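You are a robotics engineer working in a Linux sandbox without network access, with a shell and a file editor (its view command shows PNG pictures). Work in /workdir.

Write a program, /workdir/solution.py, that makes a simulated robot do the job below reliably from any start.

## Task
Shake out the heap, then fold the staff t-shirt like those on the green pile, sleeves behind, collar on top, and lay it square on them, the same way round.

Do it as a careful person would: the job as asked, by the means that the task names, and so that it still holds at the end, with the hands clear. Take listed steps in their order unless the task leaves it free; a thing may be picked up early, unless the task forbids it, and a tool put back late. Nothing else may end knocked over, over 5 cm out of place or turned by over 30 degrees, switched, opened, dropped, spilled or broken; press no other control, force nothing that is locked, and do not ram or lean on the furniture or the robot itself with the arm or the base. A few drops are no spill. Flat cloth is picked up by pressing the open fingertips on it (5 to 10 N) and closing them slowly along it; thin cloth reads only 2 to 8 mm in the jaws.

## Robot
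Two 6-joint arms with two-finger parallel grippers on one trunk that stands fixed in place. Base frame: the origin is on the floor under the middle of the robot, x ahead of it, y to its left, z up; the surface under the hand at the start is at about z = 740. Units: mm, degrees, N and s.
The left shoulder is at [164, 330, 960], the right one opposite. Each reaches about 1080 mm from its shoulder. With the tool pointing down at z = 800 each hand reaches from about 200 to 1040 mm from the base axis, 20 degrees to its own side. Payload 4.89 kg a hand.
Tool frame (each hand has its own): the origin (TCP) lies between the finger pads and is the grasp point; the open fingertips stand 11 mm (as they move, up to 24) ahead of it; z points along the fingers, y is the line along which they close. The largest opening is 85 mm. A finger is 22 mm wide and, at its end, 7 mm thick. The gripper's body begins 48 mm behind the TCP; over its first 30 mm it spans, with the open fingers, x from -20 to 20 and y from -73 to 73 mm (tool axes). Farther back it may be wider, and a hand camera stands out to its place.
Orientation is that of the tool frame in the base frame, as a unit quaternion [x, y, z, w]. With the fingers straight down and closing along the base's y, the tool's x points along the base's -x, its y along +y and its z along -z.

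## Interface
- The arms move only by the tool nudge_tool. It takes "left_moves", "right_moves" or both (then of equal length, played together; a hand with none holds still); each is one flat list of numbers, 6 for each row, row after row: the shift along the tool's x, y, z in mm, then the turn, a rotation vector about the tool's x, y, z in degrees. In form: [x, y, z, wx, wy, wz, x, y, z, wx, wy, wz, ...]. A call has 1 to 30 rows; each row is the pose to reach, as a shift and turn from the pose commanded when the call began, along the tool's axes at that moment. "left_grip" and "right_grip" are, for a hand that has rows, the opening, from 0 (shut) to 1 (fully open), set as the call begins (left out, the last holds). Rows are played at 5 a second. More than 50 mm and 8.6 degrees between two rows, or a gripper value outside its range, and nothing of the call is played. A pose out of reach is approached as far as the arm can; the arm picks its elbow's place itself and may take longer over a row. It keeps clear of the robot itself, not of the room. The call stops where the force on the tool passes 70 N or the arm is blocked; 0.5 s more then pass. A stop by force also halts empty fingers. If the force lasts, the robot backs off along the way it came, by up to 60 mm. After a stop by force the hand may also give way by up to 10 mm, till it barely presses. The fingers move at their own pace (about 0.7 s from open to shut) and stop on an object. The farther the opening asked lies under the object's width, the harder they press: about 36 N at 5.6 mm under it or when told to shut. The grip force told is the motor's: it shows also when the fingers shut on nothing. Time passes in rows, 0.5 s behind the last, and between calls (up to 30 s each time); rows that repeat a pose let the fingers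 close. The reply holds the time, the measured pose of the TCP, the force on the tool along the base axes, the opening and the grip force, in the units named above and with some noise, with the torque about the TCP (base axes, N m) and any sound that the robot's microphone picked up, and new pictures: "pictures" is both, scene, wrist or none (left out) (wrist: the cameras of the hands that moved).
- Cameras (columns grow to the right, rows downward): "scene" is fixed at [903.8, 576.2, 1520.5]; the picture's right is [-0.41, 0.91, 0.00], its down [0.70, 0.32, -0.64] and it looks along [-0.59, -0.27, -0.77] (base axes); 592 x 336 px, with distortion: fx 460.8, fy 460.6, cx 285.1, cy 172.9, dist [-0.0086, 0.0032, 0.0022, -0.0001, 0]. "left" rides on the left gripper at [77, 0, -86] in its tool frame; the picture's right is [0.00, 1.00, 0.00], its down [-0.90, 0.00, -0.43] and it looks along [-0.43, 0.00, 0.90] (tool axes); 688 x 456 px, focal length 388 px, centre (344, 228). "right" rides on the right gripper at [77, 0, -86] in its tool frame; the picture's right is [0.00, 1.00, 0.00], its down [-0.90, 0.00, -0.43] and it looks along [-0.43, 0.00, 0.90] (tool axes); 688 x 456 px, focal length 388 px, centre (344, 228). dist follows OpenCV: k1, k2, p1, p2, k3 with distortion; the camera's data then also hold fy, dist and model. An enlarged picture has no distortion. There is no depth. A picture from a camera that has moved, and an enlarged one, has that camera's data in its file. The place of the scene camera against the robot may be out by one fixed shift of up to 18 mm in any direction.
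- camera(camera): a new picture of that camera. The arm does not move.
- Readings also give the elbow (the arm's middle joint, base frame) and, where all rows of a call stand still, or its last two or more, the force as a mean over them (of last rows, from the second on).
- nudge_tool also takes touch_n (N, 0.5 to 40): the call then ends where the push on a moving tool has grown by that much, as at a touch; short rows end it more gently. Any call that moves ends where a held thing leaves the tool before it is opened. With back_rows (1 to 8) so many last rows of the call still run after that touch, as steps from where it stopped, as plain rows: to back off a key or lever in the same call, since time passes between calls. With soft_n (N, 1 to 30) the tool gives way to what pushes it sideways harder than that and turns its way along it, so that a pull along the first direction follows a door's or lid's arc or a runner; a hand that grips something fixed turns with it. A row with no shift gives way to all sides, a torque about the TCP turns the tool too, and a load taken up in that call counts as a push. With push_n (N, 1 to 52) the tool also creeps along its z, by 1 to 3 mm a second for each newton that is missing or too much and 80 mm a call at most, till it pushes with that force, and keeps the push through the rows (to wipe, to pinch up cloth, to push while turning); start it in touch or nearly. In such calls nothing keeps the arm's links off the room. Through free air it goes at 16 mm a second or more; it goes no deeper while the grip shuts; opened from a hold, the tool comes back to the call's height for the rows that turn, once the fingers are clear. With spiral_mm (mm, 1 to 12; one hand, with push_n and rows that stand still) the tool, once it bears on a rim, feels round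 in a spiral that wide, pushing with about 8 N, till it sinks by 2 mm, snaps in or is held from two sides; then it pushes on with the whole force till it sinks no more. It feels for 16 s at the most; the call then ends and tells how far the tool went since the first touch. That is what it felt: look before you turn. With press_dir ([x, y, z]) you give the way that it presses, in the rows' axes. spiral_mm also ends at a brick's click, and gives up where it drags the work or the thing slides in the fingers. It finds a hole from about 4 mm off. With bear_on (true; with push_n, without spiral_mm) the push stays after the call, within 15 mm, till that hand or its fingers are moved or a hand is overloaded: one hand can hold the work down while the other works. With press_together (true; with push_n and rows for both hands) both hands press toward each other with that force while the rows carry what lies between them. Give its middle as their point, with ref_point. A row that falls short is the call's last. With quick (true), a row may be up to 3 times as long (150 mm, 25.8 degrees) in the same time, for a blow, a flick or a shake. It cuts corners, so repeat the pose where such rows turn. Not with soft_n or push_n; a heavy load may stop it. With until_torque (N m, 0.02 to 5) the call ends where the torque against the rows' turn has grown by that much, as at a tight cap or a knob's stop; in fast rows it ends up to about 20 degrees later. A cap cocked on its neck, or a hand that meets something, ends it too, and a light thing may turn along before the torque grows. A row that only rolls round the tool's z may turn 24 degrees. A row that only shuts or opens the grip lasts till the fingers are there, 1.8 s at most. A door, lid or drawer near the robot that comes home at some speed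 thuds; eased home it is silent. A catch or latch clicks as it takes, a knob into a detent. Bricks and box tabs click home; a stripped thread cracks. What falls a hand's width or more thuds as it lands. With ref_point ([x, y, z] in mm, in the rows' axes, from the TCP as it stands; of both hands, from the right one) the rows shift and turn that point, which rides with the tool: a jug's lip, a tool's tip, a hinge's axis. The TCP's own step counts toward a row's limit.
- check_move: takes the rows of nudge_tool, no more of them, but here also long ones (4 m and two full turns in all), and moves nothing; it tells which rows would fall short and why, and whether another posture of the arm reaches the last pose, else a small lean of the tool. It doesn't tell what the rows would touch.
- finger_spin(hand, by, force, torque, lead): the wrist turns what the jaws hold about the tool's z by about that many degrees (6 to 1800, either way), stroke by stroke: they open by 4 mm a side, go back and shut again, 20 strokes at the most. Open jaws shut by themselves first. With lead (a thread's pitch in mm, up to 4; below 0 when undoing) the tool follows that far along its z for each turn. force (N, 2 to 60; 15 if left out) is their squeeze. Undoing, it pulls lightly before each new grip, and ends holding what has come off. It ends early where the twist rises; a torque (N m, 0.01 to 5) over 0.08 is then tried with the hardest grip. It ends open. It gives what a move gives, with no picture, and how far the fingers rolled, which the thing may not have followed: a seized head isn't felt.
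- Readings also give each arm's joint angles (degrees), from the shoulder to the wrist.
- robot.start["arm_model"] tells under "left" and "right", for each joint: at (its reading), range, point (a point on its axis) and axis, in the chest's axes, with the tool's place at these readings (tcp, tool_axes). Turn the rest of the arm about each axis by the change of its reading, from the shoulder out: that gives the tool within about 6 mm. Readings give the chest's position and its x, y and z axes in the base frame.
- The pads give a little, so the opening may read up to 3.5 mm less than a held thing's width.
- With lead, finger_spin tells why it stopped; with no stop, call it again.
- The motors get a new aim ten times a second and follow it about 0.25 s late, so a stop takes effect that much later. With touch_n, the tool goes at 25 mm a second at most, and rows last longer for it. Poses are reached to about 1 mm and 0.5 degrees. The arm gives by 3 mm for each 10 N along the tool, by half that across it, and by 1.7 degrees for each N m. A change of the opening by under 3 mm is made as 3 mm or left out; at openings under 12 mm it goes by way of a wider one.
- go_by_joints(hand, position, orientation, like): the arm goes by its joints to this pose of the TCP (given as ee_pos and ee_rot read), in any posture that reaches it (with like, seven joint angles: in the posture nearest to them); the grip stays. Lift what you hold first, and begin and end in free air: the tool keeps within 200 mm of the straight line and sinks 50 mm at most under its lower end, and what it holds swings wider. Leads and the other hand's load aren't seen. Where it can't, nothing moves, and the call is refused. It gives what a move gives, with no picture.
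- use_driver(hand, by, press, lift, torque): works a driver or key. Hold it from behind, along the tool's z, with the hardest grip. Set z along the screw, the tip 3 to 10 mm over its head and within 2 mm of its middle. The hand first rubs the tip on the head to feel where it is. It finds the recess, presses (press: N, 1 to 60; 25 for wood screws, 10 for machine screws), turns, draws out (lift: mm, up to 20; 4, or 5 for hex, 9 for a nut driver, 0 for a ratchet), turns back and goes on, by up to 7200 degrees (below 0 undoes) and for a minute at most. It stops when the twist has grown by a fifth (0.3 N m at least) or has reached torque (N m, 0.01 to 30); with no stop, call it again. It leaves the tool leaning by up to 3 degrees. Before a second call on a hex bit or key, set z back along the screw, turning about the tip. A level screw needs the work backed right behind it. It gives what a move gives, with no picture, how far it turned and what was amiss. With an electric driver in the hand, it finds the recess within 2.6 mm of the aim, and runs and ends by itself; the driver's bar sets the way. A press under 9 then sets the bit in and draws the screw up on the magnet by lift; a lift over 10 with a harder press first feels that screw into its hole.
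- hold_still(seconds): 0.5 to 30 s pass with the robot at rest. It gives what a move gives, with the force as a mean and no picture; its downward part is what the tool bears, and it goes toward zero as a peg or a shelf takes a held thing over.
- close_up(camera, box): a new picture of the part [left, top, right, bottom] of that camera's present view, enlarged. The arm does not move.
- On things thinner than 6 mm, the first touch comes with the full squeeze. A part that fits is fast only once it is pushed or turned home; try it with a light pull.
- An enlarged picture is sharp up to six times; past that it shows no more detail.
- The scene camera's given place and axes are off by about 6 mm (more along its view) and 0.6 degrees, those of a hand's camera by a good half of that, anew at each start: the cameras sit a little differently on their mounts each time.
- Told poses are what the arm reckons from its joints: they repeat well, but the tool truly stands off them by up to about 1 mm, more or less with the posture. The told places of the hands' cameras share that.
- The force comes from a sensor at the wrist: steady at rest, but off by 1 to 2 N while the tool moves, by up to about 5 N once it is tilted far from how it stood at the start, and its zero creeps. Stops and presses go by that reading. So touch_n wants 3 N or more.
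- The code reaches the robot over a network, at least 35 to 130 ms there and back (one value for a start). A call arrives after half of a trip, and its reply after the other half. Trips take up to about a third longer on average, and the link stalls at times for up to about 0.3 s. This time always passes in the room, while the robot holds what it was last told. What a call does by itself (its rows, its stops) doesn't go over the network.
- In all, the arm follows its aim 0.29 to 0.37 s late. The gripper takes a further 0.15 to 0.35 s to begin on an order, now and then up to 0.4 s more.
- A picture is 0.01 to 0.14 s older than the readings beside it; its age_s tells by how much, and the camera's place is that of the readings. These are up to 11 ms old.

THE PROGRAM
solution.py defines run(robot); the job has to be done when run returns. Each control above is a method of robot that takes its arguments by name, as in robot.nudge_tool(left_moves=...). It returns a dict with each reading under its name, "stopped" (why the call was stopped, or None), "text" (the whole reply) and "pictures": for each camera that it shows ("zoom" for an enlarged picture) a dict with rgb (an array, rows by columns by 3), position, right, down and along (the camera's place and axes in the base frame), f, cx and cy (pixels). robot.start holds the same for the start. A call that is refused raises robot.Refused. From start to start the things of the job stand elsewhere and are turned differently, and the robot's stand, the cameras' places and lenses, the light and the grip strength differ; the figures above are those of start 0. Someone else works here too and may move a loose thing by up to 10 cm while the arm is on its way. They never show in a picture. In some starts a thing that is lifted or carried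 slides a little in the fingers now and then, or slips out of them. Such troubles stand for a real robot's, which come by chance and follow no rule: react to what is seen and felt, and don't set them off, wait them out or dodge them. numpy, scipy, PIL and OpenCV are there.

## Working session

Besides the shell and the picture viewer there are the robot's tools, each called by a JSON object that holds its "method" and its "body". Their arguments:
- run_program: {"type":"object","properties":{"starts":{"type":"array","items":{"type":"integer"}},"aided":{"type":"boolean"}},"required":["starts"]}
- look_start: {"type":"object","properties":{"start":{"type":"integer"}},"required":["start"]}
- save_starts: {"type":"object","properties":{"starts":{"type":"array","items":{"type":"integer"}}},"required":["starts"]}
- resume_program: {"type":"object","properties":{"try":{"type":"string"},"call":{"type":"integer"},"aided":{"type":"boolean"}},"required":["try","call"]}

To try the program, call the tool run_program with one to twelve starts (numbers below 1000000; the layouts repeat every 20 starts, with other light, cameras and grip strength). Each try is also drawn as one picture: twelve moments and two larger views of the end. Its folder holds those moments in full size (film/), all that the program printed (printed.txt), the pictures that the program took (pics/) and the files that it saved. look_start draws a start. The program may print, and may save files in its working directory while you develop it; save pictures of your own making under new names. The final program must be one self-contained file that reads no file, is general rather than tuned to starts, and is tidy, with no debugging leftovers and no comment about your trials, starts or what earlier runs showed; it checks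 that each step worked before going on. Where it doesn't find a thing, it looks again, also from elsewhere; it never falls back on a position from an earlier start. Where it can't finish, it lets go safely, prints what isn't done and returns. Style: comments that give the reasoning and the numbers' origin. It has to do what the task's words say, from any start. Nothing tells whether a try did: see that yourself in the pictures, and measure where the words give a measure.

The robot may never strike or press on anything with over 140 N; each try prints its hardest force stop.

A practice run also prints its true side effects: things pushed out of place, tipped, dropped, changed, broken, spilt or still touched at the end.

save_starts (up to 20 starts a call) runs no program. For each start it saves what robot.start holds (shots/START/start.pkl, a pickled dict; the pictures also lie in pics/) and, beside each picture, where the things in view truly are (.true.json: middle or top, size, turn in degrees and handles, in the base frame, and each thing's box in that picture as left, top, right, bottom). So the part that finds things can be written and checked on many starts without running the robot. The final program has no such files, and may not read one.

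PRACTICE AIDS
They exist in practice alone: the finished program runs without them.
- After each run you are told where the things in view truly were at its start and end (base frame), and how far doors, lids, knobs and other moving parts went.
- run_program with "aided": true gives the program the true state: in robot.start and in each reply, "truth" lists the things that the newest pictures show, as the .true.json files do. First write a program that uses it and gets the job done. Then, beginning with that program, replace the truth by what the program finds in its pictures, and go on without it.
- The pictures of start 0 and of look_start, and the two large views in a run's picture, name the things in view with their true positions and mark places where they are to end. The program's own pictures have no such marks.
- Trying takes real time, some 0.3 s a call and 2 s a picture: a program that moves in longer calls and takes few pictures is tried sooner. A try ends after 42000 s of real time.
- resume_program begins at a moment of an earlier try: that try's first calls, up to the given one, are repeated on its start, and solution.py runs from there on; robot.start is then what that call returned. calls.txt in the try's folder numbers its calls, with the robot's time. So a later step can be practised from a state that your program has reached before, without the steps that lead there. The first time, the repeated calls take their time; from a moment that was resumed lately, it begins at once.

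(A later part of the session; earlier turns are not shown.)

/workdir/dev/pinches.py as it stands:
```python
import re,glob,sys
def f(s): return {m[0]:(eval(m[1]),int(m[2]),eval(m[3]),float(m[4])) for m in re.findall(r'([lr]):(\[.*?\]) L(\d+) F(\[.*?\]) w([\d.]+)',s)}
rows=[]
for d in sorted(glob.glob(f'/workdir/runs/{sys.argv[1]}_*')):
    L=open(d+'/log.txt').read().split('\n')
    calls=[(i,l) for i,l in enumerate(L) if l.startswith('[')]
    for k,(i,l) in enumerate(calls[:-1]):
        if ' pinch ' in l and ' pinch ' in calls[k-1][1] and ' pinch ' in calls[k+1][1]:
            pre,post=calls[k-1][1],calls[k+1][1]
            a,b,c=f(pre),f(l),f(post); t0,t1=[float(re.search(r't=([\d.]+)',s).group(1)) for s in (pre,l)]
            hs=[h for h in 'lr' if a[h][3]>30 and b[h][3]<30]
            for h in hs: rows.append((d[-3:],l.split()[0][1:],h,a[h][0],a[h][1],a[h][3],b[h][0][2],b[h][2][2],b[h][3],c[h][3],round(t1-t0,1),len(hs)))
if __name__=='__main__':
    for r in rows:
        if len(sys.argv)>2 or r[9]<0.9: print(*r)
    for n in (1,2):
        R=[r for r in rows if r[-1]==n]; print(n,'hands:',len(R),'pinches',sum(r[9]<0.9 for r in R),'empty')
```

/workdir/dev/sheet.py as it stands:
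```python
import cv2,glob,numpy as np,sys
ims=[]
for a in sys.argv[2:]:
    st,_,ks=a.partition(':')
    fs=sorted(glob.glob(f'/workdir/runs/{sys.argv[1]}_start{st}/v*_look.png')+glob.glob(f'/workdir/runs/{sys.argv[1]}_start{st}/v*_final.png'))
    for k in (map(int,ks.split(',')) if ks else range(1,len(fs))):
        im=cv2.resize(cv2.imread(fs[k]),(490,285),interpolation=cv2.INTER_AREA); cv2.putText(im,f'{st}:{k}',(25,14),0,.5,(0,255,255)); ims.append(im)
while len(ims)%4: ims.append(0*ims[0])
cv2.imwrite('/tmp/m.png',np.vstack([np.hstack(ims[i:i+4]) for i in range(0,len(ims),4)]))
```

{"method": "run_program", "body": {"starts": [300,301,303,306,307,308,310,313,314,315,317,319], "aided": false}}

```text
start 300: the program ran to its end; ended at 214 s after 115 calls; force stops 0; side effects: none; picture: runs/024_start300/film.png
truly, at the start (base frame, mm): green staff t-shirt middle [607.0, 362.0, 784.0], its own corners (two of the hem, then the upper outer ends) [[513.0, 354.0, 744.0], [618.0, 381.0, 742.0], [527.0, 237.0, 752.0], [538.0, 422.0, 741.0]], the middle of its top edge [716.0, 331.0, 745.0], 12% lying open; folded green t-shirt middle [585.0, -94.0, 769.0], turned -89.0 degrees
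truly, at the end (base frame, mm): green staff t-shirt middle [567.0, -97.0, 791.0], its own corners (two of the hem, then the upper outer ends) [[701.0, -14.0, 781.0], [691.0, -127.0, 781.0], [629.0, -61.0, 780.0], [622.0, -128.0, 787.0]], the middle of its top edge [754.0, -89.0, 781.0], 30% lying open
done: survey t=14
look: edge 374 pile [587. -96.] -179.3 top 777 tub [424.  16.]; shirt [918. 360.] way 231.1 matched 288 spill 0 spread 0.14 up False down False known False
tail length 645
tail length 614
done: shake_out t=66
look: edge 374 pile [587. -96.] -179.4 top 777 tub [424.  16.]; shirt [559. 370.] way 32.7 matched 1088 spill 0 spread 0.51 up False down False known True
tail length 702
done: shake_out t=104
look: edge 374 pile [587. -97.] -179.3 top 777 tub [424.  16.]; shirt [571. 837.] way 311.3 matched 1344 spill 0 spread 0.72 up False down False known True
done: lay_by_side t=129
look: edge 374 pile [587. -97.] -179.4 top 777 tub [424.  18.]; shirt [637. 817.] way -90.9 matched 1464 spill 0 spread 0.98 up True down False known True
waist: covers 1.00 widths [np.float64(238.0), np.float64(234.0)] False
done: lay_by_hem t=154
look: edge 374 pile [587. -97.] -179.4 top 777 tub [424.  18.]; shirt [252. 439.] way 0.4 matched 840 spill 0 spread 0.95 up True down False known True
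waist: covers 1.00 widths [np.float64(212.0), np.float64(232.0)] True
done: fold_hem_under t=177
look: edge 374 pile [587. -96.] -179.3 top 777 tub [424.  18.]; shirt [403. 413.] way -0.9 matched 720 spill 0 spread 0.53 up True down False known True
packet: fold (np.float64(364.89785543590193), np.float64(-0.7965844937107475)) (array([  1., -12.]), np.float64(376.89785543590193))
order True
done: lay_on_pile t=212
final: [-150. -186.]..[155. 184.] shift [ 9. -7.] turn 0.9
flaws: []
undone: []
turns {'left': array([ 0.07464867, -0.21458105, -0.14070269]), 'right': array([ 0.26487387,  0.07204295, -0.03857754])}

start 301: the program ran to its end; ended at 177 s after 100 calls; force stops 0; side effects: none; picture: runs/024_start301/film.png
truly, at the start (base frame, mm): green staff t-shirt middle [674.0, 317.0, 784.0], its own corners (two of the hem, then the upper outer ends) [[767.0, 325.0, 744.0], [663.0, 299.0, 742.0], [754.0, 443.0, 752.0], [742.0, 258.0, 741.0]], the middle of its top edge [564.0, 349.0, 745.0], 12% lying open; folded green t-shirt middle [634.0, -147.0, 769.0], turned -89.0 degrees; folded green t-shirt middle [640.0, -155.0, 749.0], turned -92.0 degrees
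truly, at the end (base frame, mm): green staff t-shirt middle [609.0, -146.0, 790.0], its own corners (two of the hem, then the upper outer ends) [[746.0, -111.0, 781.0], [742.0, -213.0, 780.0], [640.0, -112.0, 780.0], [694.0, -183.0, 788.0]], the middle of its top edge [787.0, -155.0, 781.0], 29% lying open
done: survey t=14
look: edge 424 pile [ 633. -148.] -179.7 top 778 tub [428.  68.]; shirt [427. 848.] way 281.2 matched 360 spill 0 spread 0.20 up False down False known False
Setback: a pinch came up empty
look: edge 424 pile [ 633. -148.] -179.7 top 778 tub [428.  70.]; shirt [428. 850.] way 281.0 matched 344 spill 0 spread 0.20 up False down False known False
tail length 652
done: shake_out t=70
look: edge 424 pile [ 633. -148.] -179.7 top 778 tub [430.  70.]; shirt [1107.  748.] way 234.3 matched 1008 spill 24 spread 0.64 up False down False known True
done: lay_by_side t=94
look: edge 424 pile [ 633. -148.] -179.8 top 778 tub [428.  68.]; shirt [627. 694.] way -96.8 matched 976 spill 0 spread 0.99 up True down False known True
waist: covers 1.00 widths [np.float64(226.0), np.float64(182.0)] False
FAULT 13 in lay_by_hem/drag {'rtub7': 13}
FAULT 11 in drag/release {'rtub7': 12}
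done: lay_by_hem t=118
look: edge 424 pile [ 634. -148.] -179.8 top 778 tub [428.  68.]; shirt [276. 341.] way -0.7 matched 768 spill 0 spread 0.97 up True down False known True
waist: covers 1.00 widths [np.float64(226.0), np.float64(242.0)] True
done: fold_hem_under t=141
look: edge 424 pile [ 633. -148.] -179.7 top 778 tub [428.  68.]; shirt [451. 351.] way 0.3 matched 840 spill 0 spread 0.54 up True down False known True
packet: fold (np.float64(367.26315983662903), np.float64(0.4118257615901226)) (array([ 7., -8.]), np.float64(375.26315983662903))
order True
done: lay_on_pile t=175
final: [-146. -161.]..[152. 184.] shift [15.  5.] turn -3.2
flaws: []
undone: []
turns {'left': array([ 0.15088895, -0.33159642, -0.10117577]), 'right': array([-0.01264753, -0.07057331, -0.029269  ])}

start 303: the program ran to its end; ended at 189 s after 101 calls; force stops 0; side effects: none; picture: runs/024_start303/film.png
truly, at the start (base frame, mm): green staff t-shirt middle [607.0, 362.0, 784.0], its own corners (two of the hem, then the upper outer ends) [[513.0, 354.0, 744.0], [618.0, 381.0, 742.0], [527.0, 237.0, 752.0], [538.0, 422.0, 741.0]], the middle of its top edge [716.0, 331.0, 745.0], 12% lying open; folded green t-shirt middle [585.0, -94.0, 769.0], turned -89.0 degrees; folded green t-shirt middle [591.0, -102.0, 749.0], turned -91.0 degrees
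truly, at the end (base frame, mm): green staff t-shirt middle [564.0, -94.0, 790.0], its own corners (two of the hem, then the upper outer ends) [[703.0, -40.0, 781.0], [702.0, -148.0, 780.0], [616.0, -71.0, 780.0], [612.0, -120.0, 791.0]], the middle of its top edge [742.0, -87.0, 781.0], 30% lying open
done: survey t=14
look: edge 377 pile [583. -96.] -179.0 top 778 tub [423. -36.]; shirt [ 797. -202.] way 93.5 matched 304 spill 0 spread 0.16 up False down False known False
tail length 686
done: shake_out t=55
look: edge 377 pile [583. -95.] -178.9 top 778 tub [423. -36.]; shirt [629. 805.] way -47.1 matched 1088 spill 32 spread 0.65 up True down False known True
waist: covers 0.58 widths [np.float64(42.0), np.float64(250.0)] False
done: lay_by_side t=81
look: edge 377 pile [583. -95.] -179.2 top 778 tub [423. -36.]; shirt [588. 700.] way 274.8 matched 864 spill 0 spread 0.93 up False down True known True
Setback: a pinch came up empty
look: edge 377 pile [583. -95.] -179.2 top 778 tub [423. -38.]; shirt [588. 702.] way 274.5 matched 856 spill 0 spread 0.96 up False down True known True
done: lay_by_hem t=127
look: edge 377 pile [583. -95.] -179.0 top 778 tub [423. -36.]; shirt [310. 437.] way -0.5 matched 424 spill 0 spread 0.92 up True down False known False
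waist: covers 1.00 widths [np.float64(222.0), np.float64(238.0)] True
done: fold_hem_under t=151
look: edge 377 pile [583. -96.] -179.0 top 778 tub [423. -36.]; shirt [416. 413.] way 1.3 matched 688 spill 0 spread 0.51 up True down False known True
packet: fold (np.float64(358.3132729045434), np.float64(0.7303611985480843)) (array([11.,  0.]), np.float64(358.3132729045434))
order True
done: lay_on_pile t=186
final: [-145. -167.]..[155. 178.] shift [ 7. -4.] turn 1.1
flaws: []
undone: []
turns {'left': array([-0.02232499, -0.03070031, -0.06019842]), 'right': array([-0.56179018, -0.37536441, -0.12312958])}

start 306: the program ran to its end; ended at 402 s after 206 calls; force stops 0; side effects: staff tee is still touched; picture: runs/024_start306/film.png
truly, at the start (base frame, mm): green staff t-shirt middle [707.0, 362.0, 784.0], its own corners (two of the hem, then the upper outer ends) [[613.0, 354.0, 744.0], [718.0, 381.0, 742.0], [627.0, 237.0, 752.0], [638.0, 422.0, 741.0]], the middle of its top edge [816.0, 331.0, 745.0], 12% lying open; folded green t-shirt middle [685.0, -125.0, 769.0], turned -90.0 degrees; folded green t-shirt middle [691.0, -133.0, 749.0], turned -93.0 degrees
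truly, at the end (base frame, mm): green staff t-shirt middle [760.0, 535.0, 758.0], its own corners (two of the hem, then the upper outer ends) [[773.0, 369.0, 782.0], [672.0, 402.0, 742.0], [745.0, 367.0, 741.0], [875.0, 915.0, 794.0]], the middle of its top edge [706.0, 637.0, 745.0], 33% lying open; folded green t-shirt middle [677.0, -102.0, 769.0], turned -94.0 degrees; folded green t-shirt middle [681.0, -116.0, 749.0], turned -97.0 degrees
p.float64(2.0), np.float64(252.0)] False
done: lay_by_side t=75
look: edge 472 pile [ 687. -127.] -181.3 top 778 tub [450.  50.]; shirt [577. 605.] way 275.0 matched 640 spill 40 spread 0.98 up False down False known False
tail length 705
done: shake_out t=115
look: edge 472 pile [ 687. -126.] -180.4 top 778 tub [450.  50.]; shirt [624. 739.] way 315.2 matched 1184 spill 0 spread 0.66 up False down False known True
done: lay_by_side t=139
look: edge 472 pile [ 687. -127.] -181.3 top 778 tub [450.  50.]; shirt [650. 671.] way -87.4 matched 1024 spill 0 spread 1.00 up True down False known True
waist: covers 1.00 widths [np.float64(250.0), np.float64(194.0)] False
done: lay_by_hem t=164
look: edge 472 pile [ 688. -127.] -180.3 top 778 tub [450.  53.]; shirt [681. 827.] way 270.6 matched 824 spill 0 spread 0.74 up False down False known True
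tail length 734
done: shake_out t=202
look: edge 472 pile [ 688. -127.] -180.3 top 778 tub [452.  51.]; shirt [597. 328.] way 37.3 matched 1120 spill 0 spread 0.72 up True down False known True
waist: covers 0.72 widths [np.float64(246.0), np.float64(98.0)] False
tail length 721
done: shake_out t=242
look: edge 472 pile [ 687. -127.] -180.2 top 778 tub [450.  51.]; shirt [691. 752.] way -53.8 matched 1056 spill 8 spread 0.64 up True down False known True
waist: covers 0.60 widths [np.float64(40.0), np.float64(246.0)] False
done: lay_by_side t=266
look: edge 472 pile [ 687. -126.] -180.2 top 778 tub [450.  54.]; shirt [615. 679.] way 275.1 matched 1024 spill 0 spread 1.00 up False down True known True
done: lay_by_hem t=289
look: edge 472 pile [ 687. -127.] -180.2 top 778 tub [450.  53.]; shirt [319. 419.] way 1.7 matched 664 spill 0 spread 0.99 up True down False known True
waist: covers 1.00 widths [np.float64(232.0), np.float64(242.0)] True
done: fold_hem_under t=312
look: edge 472 pile [ 688. -127.] -180.2 top 778 tub [450.  53.]; shirt [465. 372.] way 0.9 matched 656 spill 0 spread 0.53 up True down False known True
packet: fold (np.float64(363.1598325075445), np.float64(0.7526289392801156)) (array([ 5., -6.]), np.float64(369.1598325075445))
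order True
done: lay_on_pile t=348
final: [-134. -168.]..[181. 199.] shift [39.  1.] turn -4.1
flaws: ['it overhangs the pile by 41 mm', "it lies 39 mm off the pile's middle"]
tail length 364
tail length 546
tail length 654
Setback: a pinch came up empty
time up
turns {'left': array([ 0.55674971,  0.12481958, -0.26796727]), 'right': array([ 0.09632041,  0.20220554, -0.12928007])}

start 307: the program ran to its end; ended at 193 s after 109 calls; force stops 0; side effects: none; picture: runs/024_start307/film.png
truly, at the start (base frame, mm): green staff t-shirt middle [524.0, 217.0, 784.0], its own corners (two of the hem, then the upper outer ends) [[617.0, 225.0, 744.0], [513.0, 199.0, 742.0], [604.0, 343.0, 752.0], [592.0, 158.0, 741.0]], the middle of its top edge [414.0, 249.0, 745.0], 12% lying open; folded green t-shirt middle [491.0, -224.0, 769.0], turned -88.0 degrees
truly, at the end (base frame, mm): green staff t-shirt middle [471.0, -229.0, 789.0], its own corners (two of the hem, then the upper outer ends) [[617.0, -175.0, 781.0], [610.0, -288.0, 780.0], [517.0, -194.0, 780.0], [528.0, -266.0, 784.0]], the middle of its top edge [654.0, -217.0, 781.0], 31% lying open
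done: survey t=13
look: edge 275 pile [ 492. -224.] -178.5 top 779 tub [445.   9.]; shirt [250. 740.] way 284.0 matched 328 spill 0 spread 0.20 up False down False known False
tail length 673
done: shake_out t=49
look: edge 275 pile [ 492. -223.] -178.4 top 779 tub [445.   8.]; shirt [1013.  470.] way 180.9 matched 872 spill 32 spread 0.77 up True down False known True
waist: covers 0.99 widths [np.float64(258.0), np.float64(214.0)] False
tail length 724
done: shake_out t=86
look: edge 275 pile [ 492. -224.] -178.5 top 779 tub [445.   9.]; shirt [477. 709.] way -45.9 matched 1152 spill 0 spread 0.70 up True down False known True
waist: covers 0.70 widths [np.float64(82.0), np.float64(240.0)] False
done: lay_by_side t=110
look: edge 275 pile [ 491. -223.] -178.5 top 779 tub [445.   9.]; shirt [508. 666.] way 276.3 matched 1656 spill 0 spread 0.99 up False down True known True
done: lay_by_hem t=135
look: edge 275 pile [ 492. -224.] -178.4 top 779 tub [445.   9.]; shirt [175. 247.] way 3.8 matched 928 spill 0 spread 0.99 up True down False known True
waist: covers 1.00 widths [np.float64(240.0), np.float64(234.0)] True
done: fold_hem_under t=157
look: edge 275 pile [ 492. -224.] -178.5 top 779 tub [445.   9.]; shirt [303. 274.] way 1.6 matched 704 spill 0 spread 0.53 up True down False known True
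packet: fold (np.float64(359.98194180932455), np.float64(0.4093210355247294)) (array([-0., -8.]), np.float64(367.98194180932455))
order True
done: lay_on_pile t=191
final: [-155. -176.]..[154. 183.] shift [2. 1.] turn -0.0
flaws: []
undone: []
turns {'left': array([-0.00362589,  0.13539781,  0.08004263]), 'right': array([-0.04775389, -0.04695127,  0.01718218])}

start 308: the program ran to its end; ended at 217 s after 120 calls; force stops 0; side effects: none; picture: runs/024_start308/film.png
truly, at the start (base frame, mm): green staff t-shirt middle [624.0, 267.0, 784.0], its own corners (two of the hem, then the upper outer ends) [[717.0, 275.0, 744.0], [613.0, 249.0, 742.0], [704.0, 393.0, 752.0], [692.0, 208.0, 741.0]], the middle of its top edge [514.0, 299.0, 745.0], 12% lying open; folded green t-shirt middle [592.0, -142.0, 769.0], turned -90.0 degrees; folded green t-shirt middle [598.0, -151.0, 749.0], turned -93.0 degrees
truly, at the end (base frame, mm): green staff t-shirt middle [572.0, -134.0, 791.0], its own corners (two of the hem, then the upper outer ends) [[713.0, -112.0, 781.0], [716.0, -245.0, 781.0], [608.0, -125.0, 780.0], [677.0, -103.0, 780.0]], the middle of its top edge [753.0, -134.0, 781.0], 31% lying open
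done: survey t=14
look: edge 378 pile [ 593. -145.] 178.8 top 777 tub [440. -61.]; shirt [599. 575.] way 223.8 matched 328 spill 0 spread 0.18 up False down False known False
tail length 660
done: shake_out t=52
look: edge 378 pile [ 593. -145.] 178.9 top 777 tub [440. -62.]; shirt [1207.  646.] way 219.1 matched 664 spill 0 spread 0.55 up False down False known True
tail length 737
done: shake_out t=90
look: edge 378 pile [ 592. -146.] 178.9 top 777 tub [440. -61.]; shirt [582. 733.] way -45.2 matched 1136 spill 16 spread 0.68 up True down False known True
waist: covers 0.66 widths [np.float64(72.0), np.float64(248.0)] False
Setback: a pinch came up empty
look: edge 378 pile [ 593. -145.] 178.8 top 777 tub [440. -62.]; shirt [583. 734.] way -45.3 matched 1200 spill 0 spread 0.69 up True down False known True
waist: covers 0.66 widths [np.float64(72.0), np.float64(248.0)] False
done: lay_by_side t=132
look: edge 378 pile [ 592. -145.] 178.6 top 777 tub [440. -62.]; shirt [626. 658.] way 272.9 matched 992 spill 0 spread 0.95 up False down True known True
done: lay_by_hem t=157
look: edge 378 pile [ 592. -145.] 178.8 top 777 tub [440. -61.]; shirt [293. 331.] way -0.1 matched 352 spill 0 spread 0.91 up True down False known False
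waist: covers 1.00 widths [np.float64(238.0), np.float64(206.0)] True
done: fold_hem_under t=180
look: edge 378 pile [ 592. -144.] 178.9 top 777 tub [440. -62.]; shirt [416. 332.] way 1.7 matched 584 spill 0 spread 0.51 up True down False known True
packet: fold (np.float64(356.2846611118344), np.float64(1.245088204750724)) (array([ -4., -10.]), np.float64(366.2846611118344))
order True
done: lay_on_pile t=214
final: [-151. -169.]..[161. 192.] shift [17.  4.] turn -2.4
flaws: []
undone: []
turns {'left': array([-0.08783529, -0.16780673, -0.60749181]), 'right': array([-0.40015575, -0.34009294, -0.45269059])}

start 310: the program ran to its end; ended at 401 s after 206 calls; force stops 0; side effects: staff tee is still touched; picture: runs/024_start310/film.png
truly, at the start (base frame, mm): green staff t-shirt middle [624.0, 317.0, 784.0], its own corners (two of the hem, then the upper outer ends) [[717.0, 325.0, 744.0], [613.0, 299.0, 742.0], [704.0, 443.0, 752.0], [692.0, 258.0, 741.0]], the middle of its top edge [514.0, 349.0, 745.0], 12% lying open; folded green t-shirt middle [582.0, -100.0, 769.0], turned -85.0 degrees; folded green t-shirt middle [587.0, -103.0, 749.0], turned -88.0 degrees
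truly, at the end (base frame, mm): green staff t-shirt middle [518.0, 113.0, 1234.0], its own corners (two of the hem, then the upper outer ends) [[608.0, 94.0, 1205.0], [524.0, 116.0, 1501.0], [524.0, 79.0, 1118.0], [433.0, 122.0, 913.0]], the middle of its top edge [477.0, 68.0, 1008.0], 10% lying open
d 0.17 up False down False known False
tail length 640
tail length 684
done: shake_out t=71
look: edge 372 pile [ 583. -102.] -175.3 top 778 tub [422. -26.]; shirt [649. 245.] way 45.1 matched 736 spill 64 spread 0.57 up False down False known True
tail length 652
done: shake_out t=110
look: edge 372 pile [ 583. -102.] -175.3 top 778 tub [422. -26.]; shirt [1078.  507.] way 177.1 matched 1488 spill 0 spread 0.86 up False down True known True
done: lay_by_hem t=134
look: edge 372 pile [ 583. -102.] -175.3 top 778 tub [422. -26.]; shirt [258. 416.] way 361.3 matched 1200 spill 0 spread 1.00 up False down True known True
tail length 698
done: shake_out t=175
look: edge 372 pile [ 583. -102.] -175.3 top 778 tub [424. -24.]; shirt [949. 221.] way 112.6 matched 600 spill 0 spread 0.67 up False down False known False
tail length 660
done: shake_out t=213
look: edge 372 pile [ 584. -102.] -175.3 top 778 tub [424. -26.]; shirt [1066.  460.] way 170.3 matched 1352 spill 0 spread 0.90 up False down False known True
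FAULT 25 in lay_by_side/pinch {'gap': 32}
Setback: a move was cut short: out of reach
look: edge 372 pile [ 583. -102.] -175.4 top 778 tub [422. -26.]; shirt [1066.  458.] way 170.2 matched 1352 spill 0 spread 0.90 up False down False known True
FAULT 25 in lay_by_side/pinch {'gap': 32}
Setback: a move was cut short: out of reach
look: edge 372 pile [ 583. -102.] -175.3 top 778 tub [422. -26.]; shirt [1066.  458.] way 170.1 matched 1360 spill 0 spread 0.90 up False down False known True
FAULT 25 in lay_by_side/pinch {'gap': 32}
Setback: a move was cut short: out of reach
look: edge 372 pile [ 583. -101.] -175.3 top 778 tub [422. -27.]; shirt [1066.  457.] way 170.1 matched 1344 spill 0 spread 0.90 up False down False known True
tail length 656
done: shake_out t=293
look: edge 372 pile [ 583. -102.] -175.3 top 778 tub [424. -24.]; shirt [572. 633.] way 327.7 matched 472 spill 0 spread 0.45 up False down False known False
tail length 586
tail length 649
done: shake_out t=347
look: edge 372 pile [ 583. -102.] -175.3 top 778 tub [422. -26.]; shirt [1108.  816.] way 227.7 matched 528 spill 0 spread 0.54 up False down False known False
tail length 692
Setback: a pinch came up empty
look: edge 372 pile [ 583. -102.] -175.2 top 778 tub [422. -28.]; shirt [381. 171.] way 76.4 matched 472 spill 0 spread 0.43 up False down False known False
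time up
turns {'left': array([ 0.41049677, -0.08486739, -0.29330232]), 'right': array([-0.08559744,  0.25218594, -0.1079541 ])}

start 313: the program ran to its end; ended at 401 s after 203 calls; force stops 0; side effects: staff tee is still touched; picture: runs/024_start313/film.png
truly, at the start (base frame, mm): green staff t-shirt middle [707.0, 363.0, 784.0], its own corners (two of the hem, then the upper outer ends) [[613.0, 354.0, 744.0], [717.0, 381.0, 742.0], [626.0, 237.0, 752.0], [638.0, 422.0, 741.0]], the middle of its top edge [816.0, 331.0, 745.0], 12% lying open; folded green t-shirt middle [675.0, -89.0, 769.0], turned -89.0 degrees; folded green t-shirt middle [682.0, -96.0, 749.0], turned -91.0 degrees
truly, at the end (base frame, mm): green staff t-shirt middle [814.0, 468.0, 751.0], its own corners (two of the hem, then the upper outer ends) [[623.0, 620.0, 748.0], [990.0, 862.0, 767.0], [573.0, 585.0, 745.0], [755.0, 134.0, 741.0]], the middle of its top edge [713.0, 232.0, 742.0], 53% lying open; folded green t-shirt middle [675.0, -89.0, 769.0], turned -89.0 degrees; folded green t-shirt middle [682.0, -96.0, 749.0], turned -91.0 degrees; laundry tub middle [1022.0, -163.0, 790.0], turned -93.0 degrees
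done: survey t=13
look: edge 476 pile [677. -91.] -179.5 top 778 tub [420. -61.]; shirt [ 910. -200.] way 94.7 matched 312 spill 0 spread 0.16 up False down False known False
tail length 688
done: shake_out t=52
look: edge 476 pile [677. -92.] -179.5 top 778 tub [420. -25.]; shirt [730. 795.] way -54.4 matched 920 spill 64 spread 0.59 up True down False known True
waist: covers 0.52 widths [np.float64(12.0), np.float64(250.0)] False
done: lay_by_side t=72
look: edge 476 pile [677. -92.] -179.7 top 778 tub [418. -58.]; shirt [568. 689.] way 279.5 matched 912 spill 0 spread 0.96 up False down True known True
done: lay_by_hem t=96
look: edge 476 pile [677. -92.] -179.5 top 778 tub [418. -59.]; shirt [271. 314.] way 12.3 matched 680 spill 0 spread 0.89 up True down False known True
waist: covers 1.00 widths [np.float64(192.0), np.float64(234.0)] False
tail length 696
done: shake_out t=134
look: edge 476 pile [677. -92.] -179.5 top 778 tub [420. -23.]; shirt [638. 292.] way 31.6 matched 880 spill 184 spread 0.54 up False down False known True
tail length 630
tail length 612
done: shake_out t=189
look: edge 476 pile [676. -92.] -179.5 top 778 tub [418. -60.]; shirt [674. 661.] way 321.9 matched 840 spill 200 spread 0.54 up False down False known True
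tail length 746
done: shake_out t=228
look: edge 476 pile [677. -92.] -179.5 top 778 tub [418. -61.]; shirt [657. 803.] way 312.3 matched 1080 spill 0 spread 0.66 up False down False known True
tail length 714
done: shake_out t=269
look: edge 476 pile [676. -92.] -179.4 top 778 tub [420. -61.]; shirt [587. 339.] way 30.9 matched 1320 spill 0 spread 0.67 up True down False known True
waist: covers 0.65 widths [np.float64(250.0), np.float64(70.0)] False
tail length 679
done: shake_out t=308
look: edge 476 pile [677. -91.] -179.5 top 778 tub [420. -25.]; shirt [1132.  409.] way 167.9 matched 136 spill 16 spread 0.35 up True down False known False
waist: covers 0.44 widths [np.float64(0.0), np.float64(0.0)] False
tail length 571
tail length 609
Setback: the cloth slipped out
look: edge 476 pile [677. -92.] -179.5 top 778 tub [420. -61.]; shirt [ 595. 1364.] way 284.2 matched 512 spill 16 spread 0.37 up False down False known False
tail length 686
time up
turns {'left': array([-0.06031135, -0.08935553, -0.28515769]), 'right': array([ 0.13190946,  0.05013411, -0.14938118])}

start 314: the program ran to its end; ended at 190 s after 111 calls; force stops 0; side effects: none; picture: runs/024_start314/film.png
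truly, at the start (base frame, mm): green staff t-shirt middle [607.0, 362.0, 784.0], its own corners (two of the hem, then the upper outer ends) [[513.0, 354.0, 744.0], [618.0, 381.0, 742.0], [527.0, 237.0, 752.0], [538.0, 422.0, 741.0]], the middle of its top edge [716.0, 331.0, 745.0], 12% lying open; folded green t-shirt middle [578.0, 34.0, 769.0], turned -89.0 degrees; folded green t-shirt middle [584.0, 27.0, 749.0], turned -92.0 degrees
truly, at the end (base frame, mm): green staff t-shirt middle [564.0, 39.0, 791.0], its own corners (two of the hem, then the upper outer ends) [[723.0, 98.0, 781.0], [695.0, -21.0, 781.0], [639.0, 67.0, 780.0], [621.0, 13.0, 789.0]], the middle of its top edge [737.0, 37.0, 781.0], 29% lying open
FAULT 23 in calibrate/look_from {'rwall2': 23}
done: survey t=15
look: edge 376 pile [580.  33.] -179.8 top 778 tub [424. -87.]; shirt [355. 478.] way 283.6 matched 352 spill 0 spread 0.33 up False down False known False
Setback: a pinch came up empty
look: edge 376 pile [581.  33.] -179.7 top 778 tub [424. -87.]; shirt [364. 503.] way 278.9 matched 312 spill 0 spread 0.34 up False down False known False
tail length 674
done: shake_out t=68
look: edge 376 pile [581.  34.] -179.7 top 778 tub [424. -87.]; shirt [656. 939.] way 305.5 matched 1088 spill 16 spread 0.61 up False down False known True
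done: lay_by_side t=92
look: edge 376 pile [581.  33.] -179.7 top 778 tub [424. -87.]; shirt [558. 866.] way 270.1 matched 928 spill 0 spread 0.99 up False down True known True
done: lay_by_hem t=117
look: edge 376 pile [581.  32.] -180.5 top 778 tub [424. -87.]; shirt [206. 378.] way 3.4 matched 528 spill 64 spread 0.96 up True down False known False
waist: covers 1.00 widths [np.float64(228.0), np.float64(226.0)] True
Setback: a pinch came up empty
look: edge 376 pile [580.  32.] -180.3 top 778 tub [422. -86.]; shirt [206. 399.] way -0.1 matched 488 spill 96 spread 0.98 up True down False known False
waist: covers 1.00 widths [np.float64(220.0), np.float64(230.0)] True
done: fold_hem_under t=153
look: edge 376 pile [580.  33.] -179.7 top 778 tub [424. -87.]; shirt [358. 497.] way 1.6 matched 512 spill 0 spread 0.52 up True down False known True
packet: fold (np.float64(361.9912094376616), np.float64(-1.383238104786267)) (array([-4., -5.]), np.float64(366.9912094376616))
order True
done: lay_on_pile t=188
final: [-145. -172.]..[160. 187.] shift [17. -0.] turn 1.6
flaws: []
undone: []
turns {'left': array([-0.09513746,  0.4252603 , -0.02850996]), 'right': array([-0.00621845,  0.03651415, -0.07305066])}

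start 315: the program ran to its end; ended at 310 s after 183 calls; force stops 0; side effects: none; picture: runs/024_start315/film.png
truly, at the start (base frame, mm): green staff t-shirt middle [524.0, 317.0, 784.0], its own corners (two of the hem, then the upper outer ends) [[617.0, 325.0, 744.0], [513.0, 299.0, 742.0], [604.0, 443.0, 752.0], [592.0, 258.0, 741.0]], the middle of its top edge [414.0, 349.0, 745.0], 12% lying open; folded green t-shirt middle [480.0, -131.0, 769.0], turned -87.0 degrees; folded green t-shirt middle [485.0, -136.0, 749.0], turned -90.0 degrees
truly, at the end (base frame, mm): green staff t-shirt middle [457.0, -131.0, 790.0], its own corners (two of the hem, then the upper outer ends) [[595.0, -68.0, 781.0], [582.0, -182.0, 783.0], [494.0, -89.0, 780.0], [544.0, -153.0, 790.0]], the middle of its top edge [643.0, -139.0, 781.0], 31% lying open
 0 spread 0.95 up True down False known True
waist: covers 1.00 widths [np.float64(248.0), np.float64(230.0)] False
done: lay_by_hem t=115
look: edge 272 pile [ 481. -132.] -177.5 top 777 tub [430.  23.]; shirt [132. 403.] way -1.5 matched 984 spill 16 spread 0.99 up True down False known True
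waist: covers 1.00 widths [np.float64(226.0), np.float64(242.0)] True
Setback: a pinch came up empty
look: edge 272 pile [ 481. -132.] -177.5 top 777 tub [432.  23.]; shirt [130. 407.] way -2.2 matched 1040 spill 8 spread 0.99 up True down False known True
waist: covers 1.00 widths [np.float64(230.0), np.float64(242.0)] True
Setback: a pinch came up empty
look: edge 272 pile [ 481. -132.] -177.6 top 777 tub [430.  21.]; shirt [126. 411.] way -2.6 matched 976 spill 0 spread 0.99 up True down False known True
waist: covers 1.00 widths [np.float64(228.0), np.float64(242.0)] True
done: fold_hem_under t=169
look: edge 272 pile [ 481. -132.] -177.5 top 777 tub [432.  21.]; shirt [296. 389.] way -1.4 matched 736 spill 0 spread 0.55 up True down False known True
packet: fold (np.float64(373.9267791257309), np.float64(0.158150091980471)) None
waist: covers 0.47 widths [np.float64(0.0), np.float64(0.0)] False
tail length 667
done: shake_out t=206
look: edge 272 pile [ 481. -132.] -177.4 top 777 tub [432.  21.]; shirt [1150.  713.] way 218.5 matched 736 spill 0 spread 0.44 up False down False known True
packet: fold False None
done: lay_by_side t=230
look: edge 272 pile [ 481. -132.] -177.6 top 777 tub [430.  21.]; shirt [668. 775.] way -101.8 matched 1360 spill 0 spread 0.93 up True down False known True
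packet: fold None None
waist: covers 1.00 widths [np.float64(174.0), np.float64(262.0)] False
done: lay_by_hem t=253
look: edge 272 pile [ 481. -132.] -177.5 top 777 tub [432.  21.]; shirt [135. 403.] way 2.4 matched 800 spill 0 spread 0.95 up True down False known True
waist: covers 1.00 widths [np.float64(212.0), np.float64(242.0)] True
done: fold_hem_under t=275
look: edge 272 pile [ 481. -132.] -177.5 top 777 tub [430.  21.]; shirt [303. 381.] way -0.7 matched 704 spill 0 spread 0.53 up True down False known True
packet: fold (np.float64(365.11216154902365), np.float64(0.9190036841309329)) (array([  9., -12.]), np.float64(377.11216154902365))
order True
done: lay_on_pile t=308
final: [-148. -171.]..[159. 198.] shift [7. 1.] turn -2.5
flaws: []
undone: []
turns {'left': array([ 0.27346151,  0.17647673, -0.04525106]), 'right': array([ 0.17974124,  0.12930655, -0.02344642])}

start 317: the program ran to its end; ended at 161 s after 90 calls; force stops 0; side effects: none; picture: runs/024_start317/film.png
truly, at the start (base frame, mm): green staff t-shirt middle [607.0, 362.0, 784.0], its own corners (two of the hem, then the upper outer ends) [[513.0, 354.0, 744.0], [618.0, 381.0, 742.0], [527.0, 237.0, 752.0], [538.0, 422.0, 741.0]], the middle of its top edge [716.0, 331.0, 745.0], 12% lying open; folded green t-shirt middle [579.0, -103.0, 769.0], turned -86.0 degrees; folded green t-shirt middle [584.0, -108.0, 749.0], turned -89.0 degrees
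truly, at the end (base frame, mm): green staff t-shirt middle [560.0, -105.0, 790.0], its own corners (two of the hem, then the upper outer ends) [[699.0, -28.0, 784.0], [679.0, -144.0, 781.0], [629.0, -79.0, 787.0], [622.0, -137.0, 791.0]], the middle of its top edge [741.0, -89.0, 781.0], 31% lying open
done: survey t=15
look: edge 371 pile [ 578. -105.] -176.8 top 779 tub [437.  30.]; shirt [1189.  235.] way 182.6 matched 296 spill 0 spread 0.14 up False down False known False
tail length 681
done: shake_out t=52
look: edge 371 pile [ 578. -105.] -176.6 top 779 tub [439.  30.]; shirt [648. 884.] way -50.5 matched 1008 spill 64 spread 0.60 up True down False known True
waist: covers 0.52 widths [np.float64(10.0), np.float64(244.0)] False
done: lay_by_side t=76
look: edge 371 pile [ 578. -105.] -176.7 top 779 tub [437.  28.]; shirt [558. 758.] way 274.8 matched 792 spill 0 spread 0.92 up False down True known True
done: lay_by_hem t=101
look: edge 371 pile [ 578. -105.] -176.7 top 779 tub [437.  28.]; shirt [278. 320.] way 9.9 matched 1160 spill 0 spread 1.00 up True down False known True
waist: covers 1.00 widths [np.float64(240.0), np.float64(230.0)] True
done: fold_hem_under t=125
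look: edge 371 pile [ 578. -105.] -176.7 top 779 tub [437.  28.]; shirt [393. 396.] way 1.6 matched 776 spill 0 spread 0.54 up True down False known True
packet: fold (np.float64(369.73809054722943), np.float64(-0.5017101906699803)) (array([-5., -4.]), np.float64(373.73809054722943))
order True
done: lay_on_pile t=158
final: [-146. -176.]..[155. 184.] shift [ 8. -3.] turn 1.1
flaws: []
undone: []
turns {'left': array([ 0.53508766, -0.66532523,  0.21462203]), 'right': array([ 0.07792578, -0.20461443,  0.17845309])}

start 319: the program ran to its end; ended at 251 s after 139 calls; force stops 0; side effects: none; picture: runs/024_start319/film.png
truly, at the start (base frame, mm): green staff t-shirt middle [557.0, 313.0, 784.0], its own corners (two of the hem, then the upper outer ends) [[463.0, 304.0, 744.0], [567.0, 331.0, 742.0], [476.0, 187.0, 752.0], [488.0, 372.0, 741.0]], the middle of its top edge [666.0, 281.0, 745.0], 12% lying open; folded green t-shirt middle [527.0, -170.0, 769.0], turned -89.0 degrees; folded green t-shirt middle [533.0, -178.0, 749.0], turned -92.0 degrees
truly, at the end (base frame, mm): green staff t-shirt middle [504.0, -176.0, 790.0], its own corners (two of the hem, then the upper outer ends) [[663.0, -99.0, 781.0], [625.0, -212.0, 781.0], [556.0, -140.0, 780.0], [559.0, -209.0, 790.0]], the middle of its top edge [686.0, -166.0, 781.0], 30% lying open
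done: survey t=13
look: edge 322 pile [ 528. -172.] -179.5 top 779 tub [446.  44.]; shirt [1140.  200.] way 183.7 matched 296 spill 0 spread 0.15 up False down False known False
tail length 657
done: shake_out t=49
look: edge 322 pile [ 527. -172.] -179.5 top 779 tub [446.  44.]; shirt [632. 734.] way 314.0 matched 736 spill 264 spread 0.52 up False down False known False
tail length 680
done: shake_out t=89
look: edge 322 pile [ 527. -172.] -179.4 top 779 tub [446.  44.]; shirt [937. 154.] way 107.6 matched 1104 spill 48 spread 0.60 up False down False known True
tail length 746
done: shake_out t=127
look: edge 322 pile [ 527. -172.] -179.4 top 779 tub [446.  44.]; shirt [550. 771.] way -49.8 matched 1016 spill 0 spread 0.67 up True down False known True
waist: covers 0.63 widths [np.float64(56.0), np.float64(248.0)] False
done: lay_by_side t=151
look: edge 322 pile [ 527. -172.] -179.5 top 779 tub [446.  46.]; shirt [564. 738.] way 273.6 matched 1096 spill 16 spread 0.96 up False down True known True
done: lay_by_hem t=174
look: edge 322 pile [ 527. -172.] -179.5 top 779 tub [444.  46.]; shirt [216. 301.] way 8.1 matched 728 spill 0 spread 0.98 up True down False known True
waist: covers 1.00 widths [np.float64(232.0), np.float64(236.0)] True
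Setback: a pinch came up empty
look: edge 322 pile [ 527. -172.] -179.5 top 779 tub [444.  46.]; shirt [222. 313.] way 6.2 matched 528 spill 0 spread 0.98 up True down False known True
waist: covers 1.00 widths [np.float64(232.0), np.float64(232.0)] True
done: fold_hem_under t=214
look: edge 322 pile [ 527. -172.] -179.4 top 779 tub [446.  44.]; shirt [355. 314.] way 2.7 matched 720 spill 0 spread 0.53 up True down False known True
packet: fold (np.float64(362.21004227502186), np.float64(-1.917155660355152)) (array([-9., -2.]), np.float64(364.21004227502186))
order True
done: lay_on_pile t=249
final: [-153. -171.]..[151. 192.] shift [-0.  5.] turn 0.7
flaws: []
undone: []
turns {'left': array([0.12355753, 0.04860067, 0.24443259]), 'right': array([0.13331457, 0.09458114, 0.16390683])}
```

```bash
cd /workdir; python - <<'EOF'
import cv2,numpy as np
ims=[]
for s in (300,301,303,307,308,314,315,317,319):
    im=cv2.imread(f'runs/024_start{s}/film.png')[600:1000,658:1262]
    im=im[0:330,130:480].copy(); im=cv2.resize(im,None,fx=1.3,fy=1.3,interpolation=cv2.INTER_CUBIC); cv2.putText(im,str(s),(5,20),0,.7,(0,255,255),2); ims.append(im)
cv2.imwrite('/tmp/m.png',np.vstack([np.hstack(ims[i:i+3]) for i in (0,3,6)]))
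EOF
```

```text
(no output)
```

View /tmp/m.png

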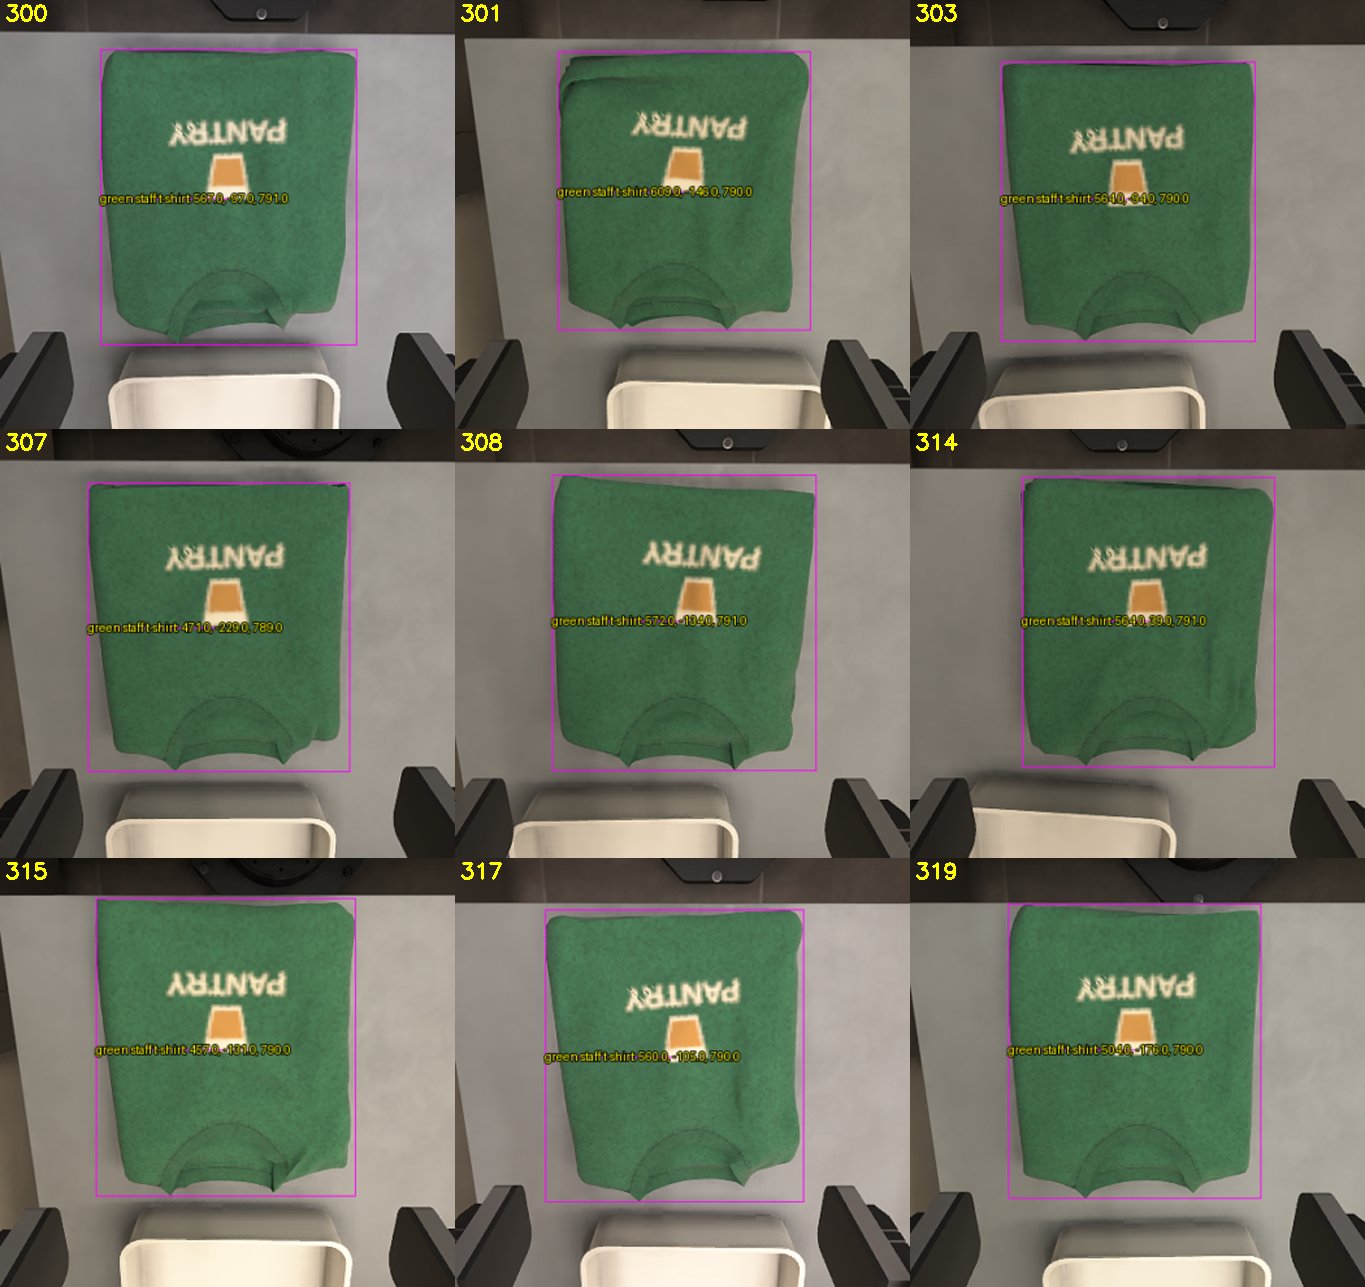

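```bash
cd /workdir; for s in 300 301 303 306 307 308 310 313 314 315 317 319; do echo $s $(grep '^\[' runs/024_start$s/log.txt | tail -1 | cut -d' ' -f4,5) $(stat -c %y runs/024_start$s/log.txt | cut -c12-19); done; python dev/pinches.py 024 | tail -40; python dev/sheet.py 024 306
```

```text
300 t=213.6 real=15770 07:09:14
301 t=177.0 real=11591 05:59:33
303 t=188.3 real=12410 06:14:46
306 t=402.3 real=22493 09:02:57
307 t=192.8 real=13548 06:32:03
308 t=216.1 real=14433 06:47:01
310 t=400.8 real=21589 08:47:54
313 t=401.0 real=23008 09:09:42
314 t=189.8 real=12235 06:12:01
315 t=310.0 real=18069 07:49:25
317 t=160.3 real=11685 06:01:06
319 t=250.9 real=17251 07:35:37
1 hands: 0 pinches 0 empty
2 hands: 20 pinches 0 empty
```

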